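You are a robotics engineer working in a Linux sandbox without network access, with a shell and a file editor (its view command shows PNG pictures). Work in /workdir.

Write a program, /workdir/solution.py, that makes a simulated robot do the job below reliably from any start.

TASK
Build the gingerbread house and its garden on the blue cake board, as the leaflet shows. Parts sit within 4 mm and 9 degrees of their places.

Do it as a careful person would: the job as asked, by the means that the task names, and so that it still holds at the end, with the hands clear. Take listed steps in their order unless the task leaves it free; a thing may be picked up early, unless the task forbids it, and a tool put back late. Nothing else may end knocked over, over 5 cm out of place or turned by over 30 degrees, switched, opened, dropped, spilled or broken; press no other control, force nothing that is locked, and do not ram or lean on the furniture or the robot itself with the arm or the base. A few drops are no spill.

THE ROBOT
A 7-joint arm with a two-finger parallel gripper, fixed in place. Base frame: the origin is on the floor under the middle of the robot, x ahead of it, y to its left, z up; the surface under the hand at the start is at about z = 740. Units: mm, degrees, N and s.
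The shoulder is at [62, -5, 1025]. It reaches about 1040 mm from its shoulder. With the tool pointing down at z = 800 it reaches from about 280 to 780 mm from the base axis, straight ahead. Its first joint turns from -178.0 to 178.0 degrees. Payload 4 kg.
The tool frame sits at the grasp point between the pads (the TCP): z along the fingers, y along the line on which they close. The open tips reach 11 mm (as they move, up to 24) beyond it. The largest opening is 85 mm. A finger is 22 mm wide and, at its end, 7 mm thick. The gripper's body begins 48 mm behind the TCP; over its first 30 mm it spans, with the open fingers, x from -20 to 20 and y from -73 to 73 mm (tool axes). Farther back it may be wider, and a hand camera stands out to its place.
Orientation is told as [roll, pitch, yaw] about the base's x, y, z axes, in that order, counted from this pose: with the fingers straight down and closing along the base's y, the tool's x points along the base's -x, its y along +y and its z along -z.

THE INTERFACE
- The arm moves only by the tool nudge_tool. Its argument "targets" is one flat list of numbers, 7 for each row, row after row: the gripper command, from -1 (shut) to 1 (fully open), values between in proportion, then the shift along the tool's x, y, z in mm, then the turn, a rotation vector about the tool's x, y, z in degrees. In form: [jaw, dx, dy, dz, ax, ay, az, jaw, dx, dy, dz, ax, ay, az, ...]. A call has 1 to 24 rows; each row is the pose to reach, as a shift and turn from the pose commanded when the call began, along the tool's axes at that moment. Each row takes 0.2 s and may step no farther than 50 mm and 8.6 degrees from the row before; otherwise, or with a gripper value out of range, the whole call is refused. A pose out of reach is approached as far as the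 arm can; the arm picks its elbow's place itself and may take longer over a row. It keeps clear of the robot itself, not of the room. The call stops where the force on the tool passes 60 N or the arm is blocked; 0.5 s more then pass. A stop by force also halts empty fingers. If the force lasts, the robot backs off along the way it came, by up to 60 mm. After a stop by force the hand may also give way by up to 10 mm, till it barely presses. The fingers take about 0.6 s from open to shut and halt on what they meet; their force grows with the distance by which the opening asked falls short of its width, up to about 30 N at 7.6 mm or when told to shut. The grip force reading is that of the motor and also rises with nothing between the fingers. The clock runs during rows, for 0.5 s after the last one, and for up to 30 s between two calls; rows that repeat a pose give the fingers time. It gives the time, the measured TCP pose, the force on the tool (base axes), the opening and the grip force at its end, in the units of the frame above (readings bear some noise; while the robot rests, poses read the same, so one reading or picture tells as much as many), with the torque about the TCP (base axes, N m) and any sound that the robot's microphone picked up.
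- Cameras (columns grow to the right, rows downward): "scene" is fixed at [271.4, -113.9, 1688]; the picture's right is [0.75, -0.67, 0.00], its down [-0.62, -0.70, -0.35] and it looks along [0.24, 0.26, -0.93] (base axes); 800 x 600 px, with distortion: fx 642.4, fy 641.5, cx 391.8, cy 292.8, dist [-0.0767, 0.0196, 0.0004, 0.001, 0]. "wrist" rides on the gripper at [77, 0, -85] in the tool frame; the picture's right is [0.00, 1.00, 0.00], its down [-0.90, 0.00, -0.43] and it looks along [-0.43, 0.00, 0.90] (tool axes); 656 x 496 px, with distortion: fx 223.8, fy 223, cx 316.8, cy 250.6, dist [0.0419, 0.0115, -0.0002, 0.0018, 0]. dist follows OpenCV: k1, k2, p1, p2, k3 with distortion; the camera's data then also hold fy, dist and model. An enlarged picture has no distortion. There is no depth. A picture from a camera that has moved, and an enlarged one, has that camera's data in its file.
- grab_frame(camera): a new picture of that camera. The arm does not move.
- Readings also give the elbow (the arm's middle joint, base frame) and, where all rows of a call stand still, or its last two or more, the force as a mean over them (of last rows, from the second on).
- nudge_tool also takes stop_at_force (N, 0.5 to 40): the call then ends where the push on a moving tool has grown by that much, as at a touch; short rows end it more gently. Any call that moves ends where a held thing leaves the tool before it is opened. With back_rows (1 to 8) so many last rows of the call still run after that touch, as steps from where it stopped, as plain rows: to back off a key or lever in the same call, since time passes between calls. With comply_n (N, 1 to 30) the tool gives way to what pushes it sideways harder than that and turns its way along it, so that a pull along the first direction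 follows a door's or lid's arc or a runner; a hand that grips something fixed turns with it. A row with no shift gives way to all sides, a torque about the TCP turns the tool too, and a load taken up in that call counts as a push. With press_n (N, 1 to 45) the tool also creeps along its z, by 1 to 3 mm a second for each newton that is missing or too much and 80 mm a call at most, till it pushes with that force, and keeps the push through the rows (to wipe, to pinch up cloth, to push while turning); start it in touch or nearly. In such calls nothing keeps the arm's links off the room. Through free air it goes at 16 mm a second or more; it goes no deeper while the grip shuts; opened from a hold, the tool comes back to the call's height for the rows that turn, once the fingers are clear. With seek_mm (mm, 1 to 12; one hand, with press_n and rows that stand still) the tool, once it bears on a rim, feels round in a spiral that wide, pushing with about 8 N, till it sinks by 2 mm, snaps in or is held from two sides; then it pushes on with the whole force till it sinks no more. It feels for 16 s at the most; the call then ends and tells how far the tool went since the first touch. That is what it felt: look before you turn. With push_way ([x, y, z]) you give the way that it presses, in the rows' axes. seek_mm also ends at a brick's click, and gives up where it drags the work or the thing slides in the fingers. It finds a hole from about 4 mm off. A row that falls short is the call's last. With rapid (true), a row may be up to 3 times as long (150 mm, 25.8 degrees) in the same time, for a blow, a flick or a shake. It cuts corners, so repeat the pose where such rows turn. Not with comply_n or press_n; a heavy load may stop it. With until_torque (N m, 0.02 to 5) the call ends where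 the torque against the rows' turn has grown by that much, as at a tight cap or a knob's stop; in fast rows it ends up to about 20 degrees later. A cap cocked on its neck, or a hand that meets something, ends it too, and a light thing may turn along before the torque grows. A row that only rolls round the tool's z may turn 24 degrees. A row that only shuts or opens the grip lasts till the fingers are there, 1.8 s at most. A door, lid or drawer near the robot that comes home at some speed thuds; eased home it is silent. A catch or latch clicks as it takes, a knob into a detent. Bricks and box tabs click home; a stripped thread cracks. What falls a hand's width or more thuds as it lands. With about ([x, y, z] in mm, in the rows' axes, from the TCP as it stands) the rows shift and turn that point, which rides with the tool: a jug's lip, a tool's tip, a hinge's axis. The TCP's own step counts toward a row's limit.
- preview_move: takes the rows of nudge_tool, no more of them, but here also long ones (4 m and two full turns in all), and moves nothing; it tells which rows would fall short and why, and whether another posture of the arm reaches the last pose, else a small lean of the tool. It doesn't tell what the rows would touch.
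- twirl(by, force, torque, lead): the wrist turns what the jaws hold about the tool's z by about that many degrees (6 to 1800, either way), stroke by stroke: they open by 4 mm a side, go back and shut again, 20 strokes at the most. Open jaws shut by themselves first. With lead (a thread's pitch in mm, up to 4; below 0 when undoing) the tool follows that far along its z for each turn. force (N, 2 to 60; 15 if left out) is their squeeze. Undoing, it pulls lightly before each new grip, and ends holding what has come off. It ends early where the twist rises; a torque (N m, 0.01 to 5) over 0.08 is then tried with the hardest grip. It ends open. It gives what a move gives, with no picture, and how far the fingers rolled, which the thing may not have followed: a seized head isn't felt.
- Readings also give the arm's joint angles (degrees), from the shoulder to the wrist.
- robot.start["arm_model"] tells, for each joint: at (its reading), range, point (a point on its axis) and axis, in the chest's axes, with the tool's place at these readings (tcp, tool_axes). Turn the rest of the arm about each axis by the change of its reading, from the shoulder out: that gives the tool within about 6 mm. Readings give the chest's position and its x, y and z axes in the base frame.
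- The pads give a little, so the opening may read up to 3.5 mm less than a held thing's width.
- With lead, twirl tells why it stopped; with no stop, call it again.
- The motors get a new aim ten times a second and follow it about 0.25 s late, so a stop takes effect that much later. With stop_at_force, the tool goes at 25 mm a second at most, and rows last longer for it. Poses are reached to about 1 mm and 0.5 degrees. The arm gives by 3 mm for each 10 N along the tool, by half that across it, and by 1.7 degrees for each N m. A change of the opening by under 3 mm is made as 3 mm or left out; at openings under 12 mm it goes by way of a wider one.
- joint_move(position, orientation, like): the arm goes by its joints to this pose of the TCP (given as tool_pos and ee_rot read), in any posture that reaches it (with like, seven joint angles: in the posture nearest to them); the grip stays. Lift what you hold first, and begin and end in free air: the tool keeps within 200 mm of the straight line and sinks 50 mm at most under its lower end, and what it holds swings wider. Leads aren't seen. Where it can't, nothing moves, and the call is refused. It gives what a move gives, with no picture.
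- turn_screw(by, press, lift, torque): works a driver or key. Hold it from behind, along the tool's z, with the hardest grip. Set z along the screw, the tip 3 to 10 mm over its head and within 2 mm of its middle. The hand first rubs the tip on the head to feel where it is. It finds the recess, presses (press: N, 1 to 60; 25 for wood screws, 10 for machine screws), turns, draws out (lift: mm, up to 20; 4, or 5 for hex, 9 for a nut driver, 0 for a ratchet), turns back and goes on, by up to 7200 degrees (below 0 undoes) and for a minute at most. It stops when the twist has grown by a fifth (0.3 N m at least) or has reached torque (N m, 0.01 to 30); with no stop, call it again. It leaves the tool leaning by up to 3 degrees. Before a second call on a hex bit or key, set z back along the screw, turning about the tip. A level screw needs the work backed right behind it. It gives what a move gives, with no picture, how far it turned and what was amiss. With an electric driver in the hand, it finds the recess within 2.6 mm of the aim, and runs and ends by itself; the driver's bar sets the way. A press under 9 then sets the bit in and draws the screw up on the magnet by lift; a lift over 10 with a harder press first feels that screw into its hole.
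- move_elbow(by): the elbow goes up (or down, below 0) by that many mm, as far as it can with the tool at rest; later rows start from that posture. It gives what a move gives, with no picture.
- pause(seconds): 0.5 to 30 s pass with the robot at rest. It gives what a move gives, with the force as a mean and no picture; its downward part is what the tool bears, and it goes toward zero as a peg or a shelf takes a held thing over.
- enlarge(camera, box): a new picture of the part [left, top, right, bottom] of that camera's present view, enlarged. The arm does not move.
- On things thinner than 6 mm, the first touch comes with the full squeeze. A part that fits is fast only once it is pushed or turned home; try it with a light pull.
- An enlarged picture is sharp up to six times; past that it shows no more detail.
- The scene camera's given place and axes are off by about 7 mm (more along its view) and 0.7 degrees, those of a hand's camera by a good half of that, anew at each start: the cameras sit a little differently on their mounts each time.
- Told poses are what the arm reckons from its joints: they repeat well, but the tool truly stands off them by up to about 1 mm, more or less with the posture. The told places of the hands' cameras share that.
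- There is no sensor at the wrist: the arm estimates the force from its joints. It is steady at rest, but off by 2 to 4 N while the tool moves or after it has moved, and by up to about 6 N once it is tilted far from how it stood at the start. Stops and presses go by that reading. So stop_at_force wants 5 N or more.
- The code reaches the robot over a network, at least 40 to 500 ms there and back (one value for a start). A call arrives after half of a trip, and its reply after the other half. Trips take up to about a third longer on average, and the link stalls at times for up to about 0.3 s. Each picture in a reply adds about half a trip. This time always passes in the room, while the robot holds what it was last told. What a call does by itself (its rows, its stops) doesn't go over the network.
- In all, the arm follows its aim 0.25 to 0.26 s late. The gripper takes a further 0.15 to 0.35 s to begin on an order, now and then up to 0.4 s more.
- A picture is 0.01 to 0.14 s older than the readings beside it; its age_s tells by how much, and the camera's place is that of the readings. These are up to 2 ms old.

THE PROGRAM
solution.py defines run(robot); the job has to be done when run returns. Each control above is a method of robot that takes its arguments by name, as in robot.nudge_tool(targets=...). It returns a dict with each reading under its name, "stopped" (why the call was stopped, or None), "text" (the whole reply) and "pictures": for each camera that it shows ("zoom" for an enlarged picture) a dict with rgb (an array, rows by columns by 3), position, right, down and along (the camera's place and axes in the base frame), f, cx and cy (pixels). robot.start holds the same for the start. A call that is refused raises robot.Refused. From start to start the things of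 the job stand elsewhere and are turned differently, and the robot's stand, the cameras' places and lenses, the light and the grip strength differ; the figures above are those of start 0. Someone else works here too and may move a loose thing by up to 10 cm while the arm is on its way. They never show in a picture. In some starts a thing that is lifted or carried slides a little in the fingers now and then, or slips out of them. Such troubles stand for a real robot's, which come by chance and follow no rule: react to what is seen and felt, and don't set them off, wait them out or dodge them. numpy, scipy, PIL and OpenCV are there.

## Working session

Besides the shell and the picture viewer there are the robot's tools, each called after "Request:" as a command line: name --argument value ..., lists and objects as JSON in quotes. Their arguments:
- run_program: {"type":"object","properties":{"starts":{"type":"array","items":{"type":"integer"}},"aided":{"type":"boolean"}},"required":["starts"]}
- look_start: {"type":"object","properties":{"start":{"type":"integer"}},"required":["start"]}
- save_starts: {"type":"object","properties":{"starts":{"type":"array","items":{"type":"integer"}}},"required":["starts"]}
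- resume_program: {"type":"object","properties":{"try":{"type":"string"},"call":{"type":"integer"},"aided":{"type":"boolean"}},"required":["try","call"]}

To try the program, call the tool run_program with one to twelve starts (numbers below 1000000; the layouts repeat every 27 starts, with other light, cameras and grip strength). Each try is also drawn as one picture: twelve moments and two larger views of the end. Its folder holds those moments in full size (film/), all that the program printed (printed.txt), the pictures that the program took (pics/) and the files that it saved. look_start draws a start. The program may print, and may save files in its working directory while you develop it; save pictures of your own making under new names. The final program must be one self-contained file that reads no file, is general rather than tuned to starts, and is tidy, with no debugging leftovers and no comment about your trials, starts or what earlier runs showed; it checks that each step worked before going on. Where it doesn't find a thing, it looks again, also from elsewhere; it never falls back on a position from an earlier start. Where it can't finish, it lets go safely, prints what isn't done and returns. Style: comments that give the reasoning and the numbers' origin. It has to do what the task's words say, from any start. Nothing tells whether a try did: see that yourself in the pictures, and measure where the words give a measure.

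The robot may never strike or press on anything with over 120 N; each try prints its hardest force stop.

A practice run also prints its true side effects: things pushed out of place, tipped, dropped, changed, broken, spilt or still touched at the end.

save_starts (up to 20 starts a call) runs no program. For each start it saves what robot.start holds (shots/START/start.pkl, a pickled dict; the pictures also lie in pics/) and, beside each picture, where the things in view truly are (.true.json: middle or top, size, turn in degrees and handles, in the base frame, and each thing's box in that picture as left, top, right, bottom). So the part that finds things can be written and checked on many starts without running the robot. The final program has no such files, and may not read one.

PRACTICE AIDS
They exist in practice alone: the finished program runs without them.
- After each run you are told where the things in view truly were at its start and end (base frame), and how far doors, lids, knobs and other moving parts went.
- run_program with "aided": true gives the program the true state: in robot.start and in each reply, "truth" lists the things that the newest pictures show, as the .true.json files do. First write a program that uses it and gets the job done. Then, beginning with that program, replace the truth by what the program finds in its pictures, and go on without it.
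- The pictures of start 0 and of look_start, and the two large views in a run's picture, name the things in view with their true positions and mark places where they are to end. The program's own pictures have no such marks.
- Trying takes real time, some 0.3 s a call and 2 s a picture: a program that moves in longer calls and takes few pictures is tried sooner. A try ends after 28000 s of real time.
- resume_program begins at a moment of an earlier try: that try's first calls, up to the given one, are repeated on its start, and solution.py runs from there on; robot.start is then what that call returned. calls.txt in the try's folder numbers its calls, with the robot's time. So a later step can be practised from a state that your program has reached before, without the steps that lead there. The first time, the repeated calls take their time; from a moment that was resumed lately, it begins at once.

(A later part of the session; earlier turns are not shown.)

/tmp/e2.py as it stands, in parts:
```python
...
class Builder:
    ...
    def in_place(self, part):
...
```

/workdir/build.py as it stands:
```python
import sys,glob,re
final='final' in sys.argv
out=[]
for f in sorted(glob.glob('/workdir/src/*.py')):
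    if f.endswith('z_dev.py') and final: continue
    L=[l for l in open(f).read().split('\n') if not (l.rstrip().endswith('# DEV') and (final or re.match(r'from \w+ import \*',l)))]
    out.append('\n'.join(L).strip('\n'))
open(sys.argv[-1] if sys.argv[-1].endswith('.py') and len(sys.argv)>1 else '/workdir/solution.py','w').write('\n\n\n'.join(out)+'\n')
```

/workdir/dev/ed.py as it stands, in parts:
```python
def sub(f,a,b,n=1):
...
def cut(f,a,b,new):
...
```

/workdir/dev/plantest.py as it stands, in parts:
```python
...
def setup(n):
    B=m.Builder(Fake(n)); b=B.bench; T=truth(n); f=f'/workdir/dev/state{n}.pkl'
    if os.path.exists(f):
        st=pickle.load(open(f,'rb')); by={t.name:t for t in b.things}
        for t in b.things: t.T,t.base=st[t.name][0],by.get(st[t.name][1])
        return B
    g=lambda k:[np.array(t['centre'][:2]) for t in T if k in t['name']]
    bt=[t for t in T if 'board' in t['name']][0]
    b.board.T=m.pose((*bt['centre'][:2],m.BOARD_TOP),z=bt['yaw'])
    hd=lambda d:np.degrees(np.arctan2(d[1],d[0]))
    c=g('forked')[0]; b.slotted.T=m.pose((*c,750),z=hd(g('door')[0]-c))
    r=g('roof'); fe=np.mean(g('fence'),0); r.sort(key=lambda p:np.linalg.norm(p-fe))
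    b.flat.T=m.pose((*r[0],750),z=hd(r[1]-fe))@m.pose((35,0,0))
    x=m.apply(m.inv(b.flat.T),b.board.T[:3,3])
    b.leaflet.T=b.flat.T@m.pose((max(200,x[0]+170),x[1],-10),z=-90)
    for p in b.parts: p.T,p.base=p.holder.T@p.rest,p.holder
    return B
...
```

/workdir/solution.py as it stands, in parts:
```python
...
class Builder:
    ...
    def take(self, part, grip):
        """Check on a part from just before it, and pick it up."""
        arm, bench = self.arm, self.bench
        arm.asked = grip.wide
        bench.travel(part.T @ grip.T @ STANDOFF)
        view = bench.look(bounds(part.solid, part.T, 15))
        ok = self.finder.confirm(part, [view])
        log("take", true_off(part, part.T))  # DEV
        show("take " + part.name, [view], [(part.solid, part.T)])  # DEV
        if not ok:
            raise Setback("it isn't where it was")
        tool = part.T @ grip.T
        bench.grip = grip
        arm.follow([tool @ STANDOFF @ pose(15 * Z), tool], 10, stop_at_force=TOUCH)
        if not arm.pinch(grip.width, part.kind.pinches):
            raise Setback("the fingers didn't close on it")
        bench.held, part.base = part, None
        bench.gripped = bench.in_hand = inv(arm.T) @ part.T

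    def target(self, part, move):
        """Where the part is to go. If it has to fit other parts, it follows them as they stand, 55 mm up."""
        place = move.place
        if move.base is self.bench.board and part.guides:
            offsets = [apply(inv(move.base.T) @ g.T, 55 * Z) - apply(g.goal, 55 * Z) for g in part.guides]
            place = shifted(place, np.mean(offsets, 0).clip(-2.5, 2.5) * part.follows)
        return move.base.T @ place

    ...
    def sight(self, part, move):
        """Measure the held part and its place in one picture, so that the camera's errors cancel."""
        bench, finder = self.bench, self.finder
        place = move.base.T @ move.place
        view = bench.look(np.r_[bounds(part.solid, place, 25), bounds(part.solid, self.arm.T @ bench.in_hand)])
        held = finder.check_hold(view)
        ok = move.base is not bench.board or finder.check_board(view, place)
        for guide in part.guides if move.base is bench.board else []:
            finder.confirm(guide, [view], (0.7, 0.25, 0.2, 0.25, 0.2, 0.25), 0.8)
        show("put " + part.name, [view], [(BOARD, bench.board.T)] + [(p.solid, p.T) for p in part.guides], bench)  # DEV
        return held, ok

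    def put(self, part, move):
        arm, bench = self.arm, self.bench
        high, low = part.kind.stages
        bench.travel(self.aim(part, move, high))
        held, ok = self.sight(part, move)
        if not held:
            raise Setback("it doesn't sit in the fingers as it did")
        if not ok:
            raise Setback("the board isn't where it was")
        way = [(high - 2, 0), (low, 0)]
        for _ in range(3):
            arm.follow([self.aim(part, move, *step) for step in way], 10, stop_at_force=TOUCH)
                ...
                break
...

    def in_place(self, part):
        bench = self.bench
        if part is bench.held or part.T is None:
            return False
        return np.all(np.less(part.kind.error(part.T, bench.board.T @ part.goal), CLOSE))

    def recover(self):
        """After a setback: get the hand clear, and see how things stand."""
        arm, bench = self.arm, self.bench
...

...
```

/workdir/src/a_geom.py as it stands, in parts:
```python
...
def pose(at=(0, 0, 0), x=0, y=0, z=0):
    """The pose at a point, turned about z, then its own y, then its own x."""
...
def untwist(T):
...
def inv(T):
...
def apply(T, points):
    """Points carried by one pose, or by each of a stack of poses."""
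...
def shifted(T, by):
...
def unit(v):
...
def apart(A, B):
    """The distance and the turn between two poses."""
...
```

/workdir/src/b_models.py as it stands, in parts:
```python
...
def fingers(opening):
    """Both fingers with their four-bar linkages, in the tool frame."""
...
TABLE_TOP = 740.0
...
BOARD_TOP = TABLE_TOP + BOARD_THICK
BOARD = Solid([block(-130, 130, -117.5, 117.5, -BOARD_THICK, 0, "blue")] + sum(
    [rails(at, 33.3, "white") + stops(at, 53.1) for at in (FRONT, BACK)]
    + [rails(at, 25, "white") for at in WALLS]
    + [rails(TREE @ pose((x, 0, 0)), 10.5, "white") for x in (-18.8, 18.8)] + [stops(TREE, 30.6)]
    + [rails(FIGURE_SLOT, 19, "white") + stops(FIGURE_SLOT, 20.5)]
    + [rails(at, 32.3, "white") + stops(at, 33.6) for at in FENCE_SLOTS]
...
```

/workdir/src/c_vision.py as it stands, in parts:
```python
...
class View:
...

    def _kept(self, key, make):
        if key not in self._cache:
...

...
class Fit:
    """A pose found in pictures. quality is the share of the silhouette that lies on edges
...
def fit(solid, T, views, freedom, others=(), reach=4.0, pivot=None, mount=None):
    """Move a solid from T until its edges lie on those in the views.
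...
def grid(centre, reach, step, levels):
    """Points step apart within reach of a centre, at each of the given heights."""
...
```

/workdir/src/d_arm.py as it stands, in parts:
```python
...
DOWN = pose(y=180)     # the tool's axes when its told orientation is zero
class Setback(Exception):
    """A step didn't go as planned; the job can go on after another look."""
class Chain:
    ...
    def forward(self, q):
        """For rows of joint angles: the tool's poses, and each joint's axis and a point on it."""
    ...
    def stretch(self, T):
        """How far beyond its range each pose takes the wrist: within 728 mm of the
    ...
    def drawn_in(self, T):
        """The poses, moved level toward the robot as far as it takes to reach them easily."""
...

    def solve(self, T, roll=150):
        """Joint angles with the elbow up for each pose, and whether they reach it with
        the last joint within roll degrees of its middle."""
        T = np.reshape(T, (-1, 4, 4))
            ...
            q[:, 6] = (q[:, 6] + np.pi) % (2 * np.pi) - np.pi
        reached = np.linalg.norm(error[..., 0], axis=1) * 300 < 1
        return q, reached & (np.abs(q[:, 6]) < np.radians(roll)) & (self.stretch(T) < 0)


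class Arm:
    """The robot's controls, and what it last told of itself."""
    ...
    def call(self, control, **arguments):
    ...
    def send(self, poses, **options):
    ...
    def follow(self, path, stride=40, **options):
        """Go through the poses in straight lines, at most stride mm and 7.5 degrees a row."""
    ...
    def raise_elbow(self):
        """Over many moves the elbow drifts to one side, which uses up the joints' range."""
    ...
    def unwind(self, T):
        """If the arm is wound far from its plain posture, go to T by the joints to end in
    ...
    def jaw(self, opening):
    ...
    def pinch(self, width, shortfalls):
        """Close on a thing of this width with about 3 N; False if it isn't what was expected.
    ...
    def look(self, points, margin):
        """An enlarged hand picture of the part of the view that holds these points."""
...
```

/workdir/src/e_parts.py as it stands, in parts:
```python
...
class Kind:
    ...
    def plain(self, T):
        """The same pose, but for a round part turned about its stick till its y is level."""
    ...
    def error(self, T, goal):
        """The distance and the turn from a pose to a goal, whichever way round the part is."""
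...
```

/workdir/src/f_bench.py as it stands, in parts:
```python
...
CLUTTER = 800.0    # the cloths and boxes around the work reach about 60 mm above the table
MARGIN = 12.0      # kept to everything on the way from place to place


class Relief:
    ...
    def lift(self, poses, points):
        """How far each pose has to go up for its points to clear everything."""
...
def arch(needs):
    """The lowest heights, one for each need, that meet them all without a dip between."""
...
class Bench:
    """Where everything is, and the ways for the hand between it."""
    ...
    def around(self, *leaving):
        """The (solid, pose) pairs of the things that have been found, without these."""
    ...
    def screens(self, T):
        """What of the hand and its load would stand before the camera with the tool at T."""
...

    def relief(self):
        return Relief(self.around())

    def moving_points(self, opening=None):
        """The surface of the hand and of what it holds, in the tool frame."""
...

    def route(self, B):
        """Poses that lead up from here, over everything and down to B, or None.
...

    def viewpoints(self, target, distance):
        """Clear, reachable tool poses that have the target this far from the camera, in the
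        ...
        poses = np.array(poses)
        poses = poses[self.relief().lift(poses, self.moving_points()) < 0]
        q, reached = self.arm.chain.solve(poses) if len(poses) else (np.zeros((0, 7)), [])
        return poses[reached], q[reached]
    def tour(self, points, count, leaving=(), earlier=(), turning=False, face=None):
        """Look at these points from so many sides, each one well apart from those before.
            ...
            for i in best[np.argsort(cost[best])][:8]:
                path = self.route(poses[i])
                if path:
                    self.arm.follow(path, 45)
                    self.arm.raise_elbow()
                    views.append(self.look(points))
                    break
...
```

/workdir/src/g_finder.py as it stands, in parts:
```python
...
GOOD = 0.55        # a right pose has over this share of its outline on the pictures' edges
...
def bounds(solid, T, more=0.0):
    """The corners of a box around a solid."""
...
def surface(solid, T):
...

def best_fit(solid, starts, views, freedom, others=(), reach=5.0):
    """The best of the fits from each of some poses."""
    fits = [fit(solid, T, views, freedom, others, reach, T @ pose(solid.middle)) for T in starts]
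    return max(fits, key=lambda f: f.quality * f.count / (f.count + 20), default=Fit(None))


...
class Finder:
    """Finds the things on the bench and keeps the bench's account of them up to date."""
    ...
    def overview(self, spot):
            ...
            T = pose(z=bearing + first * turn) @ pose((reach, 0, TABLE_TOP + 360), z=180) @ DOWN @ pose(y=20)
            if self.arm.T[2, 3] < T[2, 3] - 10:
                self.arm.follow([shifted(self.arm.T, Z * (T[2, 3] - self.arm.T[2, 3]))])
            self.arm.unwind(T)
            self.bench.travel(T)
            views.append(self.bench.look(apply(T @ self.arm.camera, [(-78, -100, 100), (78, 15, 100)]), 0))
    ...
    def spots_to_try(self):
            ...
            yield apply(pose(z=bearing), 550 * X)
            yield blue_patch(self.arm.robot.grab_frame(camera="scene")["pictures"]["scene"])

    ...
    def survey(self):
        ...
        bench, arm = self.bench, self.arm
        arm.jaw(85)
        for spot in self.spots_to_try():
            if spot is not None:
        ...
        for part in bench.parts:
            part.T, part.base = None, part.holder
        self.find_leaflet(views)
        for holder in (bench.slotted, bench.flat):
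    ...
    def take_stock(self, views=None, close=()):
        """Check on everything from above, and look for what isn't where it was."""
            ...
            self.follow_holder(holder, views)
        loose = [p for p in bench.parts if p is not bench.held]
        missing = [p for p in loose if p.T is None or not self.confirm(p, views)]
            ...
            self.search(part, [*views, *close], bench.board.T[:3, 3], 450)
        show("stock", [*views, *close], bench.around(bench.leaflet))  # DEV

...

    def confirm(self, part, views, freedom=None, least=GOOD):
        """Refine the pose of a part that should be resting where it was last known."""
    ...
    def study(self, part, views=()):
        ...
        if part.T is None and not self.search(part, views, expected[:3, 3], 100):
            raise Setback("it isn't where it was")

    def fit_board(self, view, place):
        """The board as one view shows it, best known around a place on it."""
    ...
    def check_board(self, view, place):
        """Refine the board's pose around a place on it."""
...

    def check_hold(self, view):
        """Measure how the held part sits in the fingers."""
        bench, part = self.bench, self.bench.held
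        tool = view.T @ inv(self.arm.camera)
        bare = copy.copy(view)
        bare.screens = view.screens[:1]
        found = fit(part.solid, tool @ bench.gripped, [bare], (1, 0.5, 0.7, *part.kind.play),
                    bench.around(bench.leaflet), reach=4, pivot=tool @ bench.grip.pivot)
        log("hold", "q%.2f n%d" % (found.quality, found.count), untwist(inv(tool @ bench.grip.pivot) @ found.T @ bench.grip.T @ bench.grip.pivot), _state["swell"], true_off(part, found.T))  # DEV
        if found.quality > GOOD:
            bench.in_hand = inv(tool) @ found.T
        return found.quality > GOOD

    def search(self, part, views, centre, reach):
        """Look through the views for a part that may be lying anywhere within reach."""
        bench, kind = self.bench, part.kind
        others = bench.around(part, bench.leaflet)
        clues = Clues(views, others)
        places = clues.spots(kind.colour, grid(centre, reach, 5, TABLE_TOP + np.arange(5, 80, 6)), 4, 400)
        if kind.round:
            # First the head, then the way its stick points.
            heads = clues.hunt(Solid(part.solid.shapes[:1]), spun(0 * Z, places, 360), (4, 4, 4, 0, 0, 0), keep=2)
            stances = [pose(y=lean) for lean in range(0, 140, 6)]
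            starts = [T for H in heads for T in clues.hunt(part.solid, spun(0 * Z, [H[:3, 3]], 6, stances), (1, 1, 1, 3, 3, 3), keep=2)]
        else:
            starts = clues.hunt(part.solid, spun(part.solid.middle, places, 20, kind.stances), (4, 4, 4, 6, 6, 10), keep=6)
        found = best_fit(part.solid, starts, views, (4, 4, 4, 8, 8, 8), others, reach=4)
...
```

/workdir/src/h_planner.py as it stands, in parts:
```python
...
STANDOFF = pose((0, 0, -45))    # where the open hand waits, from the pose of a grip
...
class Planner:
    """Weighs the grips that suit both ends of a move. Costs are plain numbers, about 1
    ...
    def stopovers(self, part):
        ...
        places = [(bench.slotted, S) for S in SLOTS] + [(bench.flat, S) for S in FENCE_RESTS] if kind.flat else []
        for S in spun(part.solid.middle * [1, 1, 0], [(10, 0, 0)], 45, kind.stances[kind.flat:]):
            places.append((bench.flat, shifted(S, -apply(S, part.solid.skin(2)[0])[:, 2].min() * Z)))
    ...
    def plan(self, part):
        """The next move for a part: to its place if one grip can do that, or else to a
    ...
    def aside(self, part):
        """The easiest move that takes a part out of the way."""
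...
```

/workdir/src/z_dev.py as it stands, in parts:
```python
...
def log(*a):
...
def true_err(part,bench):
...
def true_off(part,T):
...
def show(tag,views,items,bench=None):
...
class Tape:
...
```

```bash
cd /workdir && python - <<'E'
import sys; sys.path.insert(0,'/workdir/dev')
from ed import *
sub('h_planner.py','45, kind.stances[kind.flat:]):','45, kind.stances[1:] if kind.flat else kind.stances):')

# ---------------- bench
sub('f_bench.py','''    def relief(self):''','''    def in_place(self, part):
        if part is self.held or part.T is None:
            return False
        return np.all(np.less(part.kind.error(part.T, self.board.T @ part.goal), CLOSE))

    def relief(self):''')
sub('f_bench.py','''MARGIN = 12.0      # kept to everything on the way from place to place
''','''MARGIN = 12.0      # kept to everything on the way from place to place
CLOSE = (3.5, 7.0)  # mm and degrees: the task's 4 and 9, less what a measurement may be off by
''')
cut('f_bench.py','    def route(self, B):','    def viewpoints','''    def route(self, A, joints, B):
        """Poses that lead up from A, over everything and down to B, or None.

        The tool turns as the joints would take it from their angles at A, which keeps the
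        last joint within its range. The way bows toward the robot where that saves a climb,
        and is drawn in where the climb takes it out of reach.
        """
        chain, points, relief = self.arm.chain, self.moving_points(), self.relief()
        q = np.r_[[joints], chain.solve(B)[0]]
        steps = int(max(np.linalg.norm(B[:2, 3] - A[:2, 3]) / 17, np.degrees(np.abs(q[1] - q[0]).max()) / 3.5)) + 1
        share = np.linspace(0, 1, 2 * (steps // 2) + 3)[:, None]
        level = chain.forward(q[0] + share * (q[1] - q[0]))[0]
        level[0], level[-1] = A, B
        line = A[:3, 3] + share * (B[:3, 3] - A[:3, 3])
        ways = []
        for bow in (0, 50, 100):
            poses = level.copy()
            poses[:, :3, 3] = line - unit(line * [1, 1, 0]) * bow * np.sin(np.pi * share)
            for _ in range(2):
                poses[1:-1] = chain.drawn_in(poses[1:-1])
                poses[:, 2, 3] = line[:, 2]
                poses[:, 2, 3] = arch(line[:, 2] + relief.lift(poses, points).clip(0))
            ways.append((poses[:, 2, 3].max() + bow / 2, poses[::2]))
        for _, poses in sorted(ways, key=lambda way: way[0]):
            # A repeated pose keeps the lagging arm from cutting a corner.
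            rise = [poses[0]] * 2 if poses[0, 2, 3] > A[2, 3] + 1 else []
            fall = [poses[-1]] * 2 if poses[-1, 2, 3] > B[2, 3] + 1 else []
            path = [*rise, *poses[1:-1], *fall, B]
            if chain.solve(path, roll=180, slack=5)[1].all():
                return path
        return None

    def way_to(self, T):
        """A route from here to T, if need be by way of a high pose near the robot."""
        arm = self.arm
        path = self.route(arm.T, arm.q, T)
        if path is None:
            bearing = np.degrees(np.arctan2(*(arm.T + T)[1::-1, 3]))
            via = pose(z=bearing) @ pose((450, 0, TABLE_TOP + 300), z=180) @ DOWN
            legs = self.route(arm.T, arm.q, via), self.route(via, arm.chain.solve(via)[0][0], T)
            path = [*legs[0], *legs[1]] if all(legs) else None
        return path

    def travel(self, T):
        path = self.way_to(T)
        if path is None:
            raise Setback("there is no clear way there")
        self.arm.follow(path, 45)
        self.arm.raise_elbow()

''')
sub('f_bench.py','''                path = self.route(poses[i])
                if path:
                    self.arm.follow(path, 45)
                    self.arm.raise_elbow()
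''','''                if self.way_to(poses[i]):
                    self.travel(poses[i])
''')
sub('f_bench.py','''        poses = poses[self.relief().lift(poses, self.moving_points()) < 0]
''','''        poses = poses[(self.relief().lift(poses, self.moving_points()) < 0) & (self.arm.chain.stretch(poses) < -15)]
''')
sub('d_arm.py','''    def solve(self, T, roll=150):
        """Joint angles with the elbow up for each pose, and whether they reach it with
        the last joint within roll degrees of its middle."""''','''    def solve(self, T, roll=150, slack=0):
        """Joint angles with the elbow up for each pose, and whether they reach it with
        the last joint within roll degrees of its middle and the wrist within slack of its range."""''')
sub('d_arm.py','''reached = np.linalg.norm(error[..., 0], axis=1) * 300 < 1
''','''reached = np.linalg.norm(error[..., 0], axis=1) * 300 < 1 + slack
''')
sub('d_arm.py','(self.stretch(T) < 0)','(self.stretch(T) < slack)')

# ---------------- finder
sub('g_finder.py','''            if self.arm.T[2, 3] < T[2, 3] - 10:
                self.arm.follow([shifted(self.arm.T, Z * (T[2, 3] - self.arm.T[2, 3]))])
            self.arm.unwind(T)
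''','''            if self.bench.leaflet.T is None:
                # Till it is known where the leaflet stands, the hand has to stay above it.
                if self.arm.T[2, 3] < T[2, 3] - 10:
                    self.arm.follow([self.arm.chain.drawn_in(shifted(self.arm.T, Z * (T[2, 3] - self.arm.T[2, 3])))])
                self.arm.unwind(T)
''')
sub('g_finder.py','self.arm.robot.grab_frame(camera="scene")','self.arm.call("grab_frame", camera="scene")')
sub('g_finder.py','''        arm.jaw(85)
''','''        for thing in bench.things:
            thing.T = None
        arm.jaw(85)
''')
sub('g_finder.py','''            part.T, part.base = None, part.holder
''','''            part.base = part.holder
''')
cut('g_finder.py','        loose = [p for p in bench.parts if p is not bench.held]','        show("stock"','''        missing = []
        for part in bench.parts:
            if part is not bench.held and part.T is not None:
                found = self.refit(part, views)
                if found.quality > GOOD:
                    part.T = found.T
                # Built parts hide and shade each other, so it takes more to call one of them gone.
                elif found.count > 15 and found.quality < (0.25 if part.base is bench.board else GOOD):
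                    missing.append((part, found.quality))
        for part, _ in missing:
            part.last, part.T, part.base = part.T, None, None
        for part in bench.parts:
            if part is not bench.held and part.T is None:
                self.search(part, [*views, *close], bench.board.T[:3, 3], 450)
        for part, quality in missing:
            if part.T is None and quality > 0.25:
                part.T = part.last
''')
cut('g_finder.py','    def confirm(self','    def fit_board','''    def refit(self, part, views, freedom=None):
        """The pose of a part that should be resting where it was last known. A wide scan can be
        led astray by shadows and a narrow one can fall short, so both are tried."""
        freedom = freedom or ((2, 2, 0.7, 3, 3, 3) if part.kind.round else (2, 2, 0.5, 0.6, 0.3, 1.5))
        others = self.bench.around(part, self.bench.leaflet)
        found = max((best_fit(part.solid, [part.T], views, freedom, others, reach) for reach in (2, 4)), key=merit)
        log("confirm", part.name, found)  # DEV
        return found

    def confirm(self, part, view, freedom=None, least=GOOD):
        found = self.refit(part, [view], freedom)
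        if found.quality > least and found.count > 10:
            part.T = found.T
        return part.T is found.T

    def study(self, part, views=()):
        """Measure a part that may have tipped or shifted, from near by and from two sides, or
        from two more if those leave a doubt. views are any pictures of it that there are already."""
        bench, expected, views, settled = self.bench, part.T, list(views), 0
        others, face = bench.around(part, bench.leaflet), expected[:3, 1] if part.kind.flat else None
        built = part.kind.error(expected, bench.board.T @ part.goal)[0] < 30
        for count in (2, 4):
            views += bench.tour(surface(part.solid, expected), count - len(views), [part], views, face=face)
            # On the board, it is measured against the board in each picture.
            for view in views[settled:] if built else []:
                found = self.fit_board(view, expected)
                if found.quality > GOOD:
                    view.shift(bench.board.T @ inv(found.T))
            settled = len(views)
            found = best_fit(part.solid, [expected], views, (3, 3, 3, 6, 6, 6), others, reach=5)
            log("study", part.name, found, true_off(part, found.T))  # DEV
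            show("study " + part.name, views, [(part.solid, found.T)])  # DEV
            # A fit that stays where the part was left needs less support from the pictures.
            stayed = np.all(np.less(part.kind.error(found.T, expected), (2.5, 4)))
            part.T = part.kind.plain(found.T) if found.quality > (0.5 if stayed else 0.7) else None
            if part.T is not None or self.search(part, views, expected[:3, 3], 110):
                return
            part.T = expected
        part.last, part.T = expected, None
        raise Setback("it isn't where it was")

    def seek(self, part):
        """Look from three more sides around where a lost part was last known to be."""
        centre = np.r_[part.last[:2, 3], TABLE_TOP]
        views = self.bench.tour(grid(centre, 160, 25, [BOARD_TOP + 10]), 3)
        if not self.search(part, views, centre, 250):
            raise Setback("it isn't to be seen")

''')
sub('g_finder.py','''    return max(fits, key=lambda f: f.quality * f.count / (f.count + 20), default=Fit(None))
''','''    return max(fits, key=merit, default=Fit(None))
''')
sub('g_finder.py','''def best_fit(''','''def merit(found):
    """A fit's quality, less for one that rests on few points."""
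    return found.quality * found.count / (found.count + 15)


def best_fit(''')
sub('c_vision.py','''    def _kept(self''','''    def shift(self, by):
        """Correct the pose that the picture was taken from."""
        self.T, self.screens = by @ self.T, [(solid, by @ T) for solid, T in self.screens]

    def _kept(self''')
cut('g_finder.py','    def check_hold','    def search','''    def check_hold(self, view):
        """Measure how the held part sits in the fingers. If a side of it isn't where it
        should be, it may have slid between the pads: then poses all around are tried."""
        bench, part, grip = self.bench, self.bench.held, self.bench.grip
        tool, others = view.T @ inv(self.arm.camera), bench.around(bench.leaflet)
        bare = copy.copy(view)
        bare.screens = view.screens[:1]

        def from_slide(x, z, turn, play):
            T = tool @ grip.pivot @ pose((x, 0, z), y=turn) @ inv(grip.pivot) @ bench.gripped
            return fit(part.solid, T, [bare], play, others, reach=4, pivot=tool @ grip.pivot)

        found = from_slide(0, 0, 0, (1, 0.5, 0.7, *grip.contact.play))
        log("hold", "q%.2f/%.2f n%d" % (found.quality, found.weakest, found.count), untwist(inv(tool @ grip.pivot) @ found.T @ grip.T @ grip.pivot), true_off(part, found.T))  # DEV
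        if found.quality < 0.7 or found.weakest < 0.25:
            play = np.maximum((4, 0.5, 4, 0, 6, 0), (0, 0, 0, *grip.contact.play))
            slides = itertools.product((0, -5, 5), (0, 5), (0, -9, 9))
            slid = max((from_slide(*slide, play) for slide in slides), key=lambda f: 3 * merit(f) + f.weakest)
            log("slid?", "q%.2f/%.2f n%d" % (slid.quality, slid.weakest, slid.count), untwist(inv(tool @ grip.pivot) @ slid.T @ grip.T @ grip.pivot), true_off(part, slid.T))  # DEV
            if slid.quality > 0.7 and 3 * merit(slid) + slid.weakest > 3 * merit(found) + found.weakest + 0.5:
                found, bench.gripped = slid, inv(tool) @ slid.T
        if found.quality > GOOD:
            bench.in_hand = inv(tool) @ found.T
        return found.quality > GOOD

''')
E
cat > src/i_builder.py <<'E'
from h_planner import *  # DEV

# ------------------------------------------------------------------ building

TOUCH = 8.0        # N; the force reading itself wanders by up to 4 N while the arm moves
TRIES = 9          # moves and setbacks allowed for one part


class Builder:
    def __init__(self, robot):
        self.arm = Arm(robot)
        self.bench = Bench(self.arm)
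        self.finder, self.planner = Finder(self.bench), Planner(self.bench)

    def take(self, part, grip):
        """Check on a part from just before it, and pick it up."""
        arm, bench = self.arm, self.bench
        arm.asked = grip.wide
        bench.travel(part.T @ grip.T @ STANDOFF)
        view = bench.look(bounds(part.solid, part.T, 15))
        seen = self.finder.confirm(part, view)
        log("take", true_off(part, part.T))  # DEV
        show("take " + part.name, [view], [(part.solid, part.T)])  # DEV
        if not seen:
            part.base = None
            raise Setback("it isn't where it was")
        tool = part.T @ grip.T
        bench.grip, part.base = grip, None
        arm.follow([tool @ STANDOFF @ pose(15 * Z), tool], 10, stop_at_force=TOUCH)
        if not arm.pinch(grip.width, grip.contact.steps):
            raise Setback("the fingers didn't close on it")
        bench.held = part
        bench.gripped = bench.in_hand = inv(arm.T) @ part.T

    def target(self, part, move):
        """Where the part is to go. If it has to fit other parts, it follows them as they stand, 55 mm up."""
        place = move.place
        if move.base is self.bench.board and part.guides:
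            offsets = [apply(inv(move.base.T) @ g.T, 55 * Z) - apply(g.goal, 55 * Z) for g in part.guides]
            place = shifted(place, np.mean(offsets, 0).clip(-2.5, 2.5) * part.follows)
        return move.base.T @ place

    def aim(self, part, move, height):
        """The tool's pose that has the held part so high over its place."""
        return shifted(self.target(part, move), height * Z) @ inv(self.bench.in_hand)

    def sight(self, part, move):
        """Measure the held part and its place in one picture, so that the camera's errors cancel."""
        bench, finder = self.bench, self.finder
        place = move.base.T @ move.place
        view = bench.look(np.r_[bounds(part.solid, place, 25), bounds(part.solid, self.arm.T @ bench.in_hand)])
        if not finder.check_hold(view):
            show("put " + part.name, [view], [], bench)  # DEV
            raise Setback("it doesn't sit in the fingers as it did")
        if move.base is bench.board:
            if not finder.check_board(view, place):
                raise Setback("the board isn't where it was")
            for guide in part.guides:
                finder.confirm(guide, view, (0.7, 0.25, 0.2, 0.25, 0.2, 0.25), 0.8)
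        show("put " + part.name, [view], [(BOARD, bench.board.T)] + [(p.solid, p.T) for p in part.guides], bench)  # DEV

    def put(self, part, move):
        """Bring the held part down on its place, looking on the way, and see how it stands there."""
        arm, bench = self.arm, self.bench
        high, low = part.kind.stages
        bench.travel(self.aim(part, move, high))
        self.sight(part, move)
        heights = [high - 2, low]
        for _ in range(3):
            arm.follow([self.aim(part, move, h) for h in heights], 10, stop_at_force=TOUCH)
            self.sight(part, move)
            distance, turn = apart(arm.T @ bench.in_hand, shifted(self.target(part, move), low * Z))
            log("off by", distance, turn)  # DEV
            if distance < 2 and turn < 2:
                break
            heights = [low]
        entry = self.planner.entry(part, self.target(part, move)) if move.base is bench.board else []
        try:
            arm.follow([self.aim(part, move, low - 1), *entry, self.aim(part, move, 0.3)], 6, stop_at_force=TOUCH)
        except Setback:
            # A touch this near to the seat is only the part arriving there.
            if apart(arm.T, self.aim(part, move, 0))[0] > 2:
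                raise
        part.T = arm.T @ bench.in_hand
        log("seated", *part.kind.error(part.T, move.base.T @ move.place))  # DEV
        self.let_go()
        self.finder.study(part, [bench.look(bounds(part.solid, part.T, 25))])
        log("left", *part.kind.error(part.T, move.base.T @ move.place), true_err(part, bench))  # DEV

    def let_go(self):
        arm, bench = self.arm, self.bench
        arm.jaw(bench.grip.wide)
        bench.held = bench.grip = None
        arm.follow([arm.aim @ STANDOFF], 15)

    def recover(self):
        """After a setback: get the hand clear, and see how things stand."""
        arm, bench = self.arm, self.bench
        if bench.held:
            arm.send([arm.aim])
            # With something between the pads the squeeze stays at 2 N or more.
            if arm.squeeze < 0.8:
                bench.held.last, bench.held.T = arm.T @ bench.in_hand, None
                self.let_go()
        elif bench.grip:
            self.let_go()
        self.finder.take_stock()

    def advance(self, part):
        """Make the next move with a part that isn't known to be in its place."""
        bench = self.bench
        if not bench.held:
            if part.T is None:
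                self.finder.seek(part)
            if part.base is not part.holder:
                self.finder.study(part)
        if not bench.in_place(part):
            move = self.planner.plan(part)
            # A grip that has been tried is a little less welcome the next time.
            self.planner.failures[part, move.grip] += 1
            if not bench.held:
                self.take(part, move.grip)
            self.put(part, move)
        part.base = bench.board if bench.in_place(part) else None

    def undone(self):
        bench = self.bench
        return [p for p in bench.parts if p.base is not bench.board or not bench.in_place(p)]

    def survey(self):
        for attempt in range(3):
            try:
                return self.finder.survey()
            except Setback as trouble:
                log("SETBACK survey", trouble)  # DEV
                if attempt == 2:
                    raise
                print(f"looking again: {trouble}")

    def build(self):
        """Work through the leaflet's steps, always on the first part that isn't in its place.
        The job is done when a last look from above, with the hand clear, finds none."""
        self.survey()
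        if MODE == "survey": return survey_only(self)  # DEV
        tries, shaken = collections.Counter(), False
        while True:
            part = self.bench.held or next(iter(self.undone()), None)
            tries[part] += 1
            if tries[part] > TRIES:
                raise Setback("too many setbacks")
            try:
                if shaken or part is None:
                    self.recover()
                    shaken = False
                    if not self.undone():
                        return
                    part = self.bench.held or self.undone()[0]
                self.advance(part)
            except Setback as trouble:
                print(f"{part.name if part else 'last look'}: {trouble}")
                log("SETBACK", part and part.name, trouble)  # DEV
                shaken = True

    def give_up(self):
        """Put down what is in the hand, if need be just where it is, and move the hand up."""
        arm, bench = self.arm, self.bench
        if bench.held:
            with contextlib.suppress(Setback):
                self.put(bench.held, self.planner.aside(bench.held))
        if bench.held:
            lowest = apply(arm.T, bench.moving_points())[:, 2].min()
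            with contextlib.suppress(Setback):
                arm.follow([shifted(arm.aim, (TABLE_TOP - lowest) * Z)], 6, stop_at_force=TOUCH)
        with contextlib.suppress(Setback):
            if bench.grip:
                self.let_go()
            arm.follow([arm.chain.drawn_in(shifted(arm.aim, 80 * Z))])


def run(robot):
    robot = Tape(robot) if type(robot).__name__ not in ("Replay", "Fake") else robot  # DEV
    builder = Builder(robot)
    _state["builder"], _state["bench"] = builder, builder.bench  # DEV
    try:
        builder.build()
        print("All parts are in their places.")
    except Setback as trouble:
        builder.give_up()
        print(f"Stopped: {trouble}. Not in place: {', '.join(p.name for p in builder.undone())}.")
E
cat >> src/z_dev.py <<'E'
MODE='survey'
def survey_only(B):
    import pickle
    b=B.bench
    for p in b.parts:
        if p.base is None:
            try:
                if p.T is None: B.finder.seek(p)
                B.finder.study(p)
            except Setback as e: print(p.name,e)
    pickle.dump({t.name:(t.T,t.base and t.base.name) for t in b.things},open(_state['dir']+'/state.pkl','wb'))
E
python dev/plantest.py 0 5 21 22 24 4
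```

```text
 0 *    0    0    0    0    1    1 16>7    0    1 17>8    0    0    1    0  24s
 5 *    1    3    0    0    1    2    3    0    1    0    6    0    3    6  12s
21      1    3    0    0    2    1    1    0    1    0    0    0    0    0  10s
22 *    0    0    0    0    2    2    0    0    1    0 17>6    0    0    0  16s
24      2    3    0    0    3    2    0    0    2    0    0    0    1    0  10s
 4      1    2    0    0    4    1    0    0    1    0    0    0    0    0  7s
```

```bash
cd /workdir && python build.py && python -m pyflakes solution.py 2>/dev/null | head; python replay.py runs/022_start5 25 | tail -3; cut -c1-150 runs/022_start5/re/log.txt | grep -v "   arm" | tail -22
```

```text
chimney the arm fell short of its aim
yellow lollipop the arm fell short of its aim
All parts are in their places.
[51/16] calibrated q0.95/0.90 n1542 at [400.1 556.8 753.1] ypr [128.9   0.   -0. ] [-0.36  0.02 -3.62 -0.06 -0.01  0.2 ]
[51/16] calibrated q0.95/0.90 n1540 at [400.2 556.8 753.1] ypr [128.9   0.   -0. ] [-0.    0.01 -0.01 -0.   -0.    0.01]
[51/18] calibrated q0.88/0.85 n12451 at [400.5 557.1 753.1] ypr [128.9   0.   -0. ] [ 1.02 -0.3  -1.58 -0.04 -0.08 -0.09]
[51/20] calibrated q0.88/0.85 n12473 at [400.5 557.1 753.1] ypr [128.9   0.   -0. ] [-0.  0. -0.  0.  0. -0.]
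[51/21] slotted holder q0.79/0.66 n1890 at [188.3 673.9 750.7] ypr [43.7 -0.   0. ]
[51/21] flat holder q0.68/0.51 n1832 at [518.4 348.4 750.4] ypr [44.8 -0.   0. ]
[51/22] confirm window gable q0.98/0.93 n221 at [253.7 737.4 750.1] ypr [133.6  -0.   -0.3]
[51/22] confirm door gable q0.87/0.64 n305 at [286.3 768.6 750.2] ypr [133.6  -0.   -0.2]
[51/22] confirm left side piece q0.96/0.89 n199 at [ 89.2 580.3 750.1] ypr [134.   -0.    0.8]
[51/22] confirm right side piece q0.96/0.92 n157 at [122.6 611.9 750.1] ypr [133.8  -0.    0.1]
[51/22] confirm left roof q0.83/0.67 n556 at [493.6 323.8 750.4] ypr [44.9 -0.   0.6]
[51/22] confirm right roof q0.91/0.71 n533 at [558.8 389.1 750.1] ypr [44.9 -0.   0.4]
[51/23] confirm chimney q0.08/0.00 n246 at [615.2 441.5 750. ] ypr [134.9  -0.   -0. ]
[51/23] confirm forked tree half q0.90/0.58 n180 at [187.9 674.4 750.1] ypr [133.6  -0.   -0.2]
[51/23] confirm pointed tree half q0.86/0.58 n198 at [220.8 705.5 750.1] ypr [133.1  -0.   -0.3]
[51/23] confirm red lollipop q0.94/0.80 n169 at [647.9 409.  806.7] ypr [44.8  0.2  2.6]
[51/23] confirm yellow lollipop q0.00/0.00 n164 at [581.9 475.9 806.5] ypr [44.8  0.   0. ]
[51/23] confirm figure q0.74/0.60 n215 at [155.3 642.8 750.1] ypr [133.4   0.    0.2]
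[51/23] confirm left fence q0.91/0.35 n71 at [419.1 249.6 750. ] ypr [134.7   0.   -0. ]
[51/23] confirm right fence q0.95/0.50 n115 at [448.9 279.3 750. ] ypr [134.9   0.    0.1]
[51/30] search chimney q0.89/0.80 n426 at [630.5 487.4 740.3] ypr [128.6   0.8  -0. ]
[51/32] search yellow lollipop q0.83/0.59 n445 at [583.4 438.  762.8] ypr [-121.7   79.7   23.2]
```

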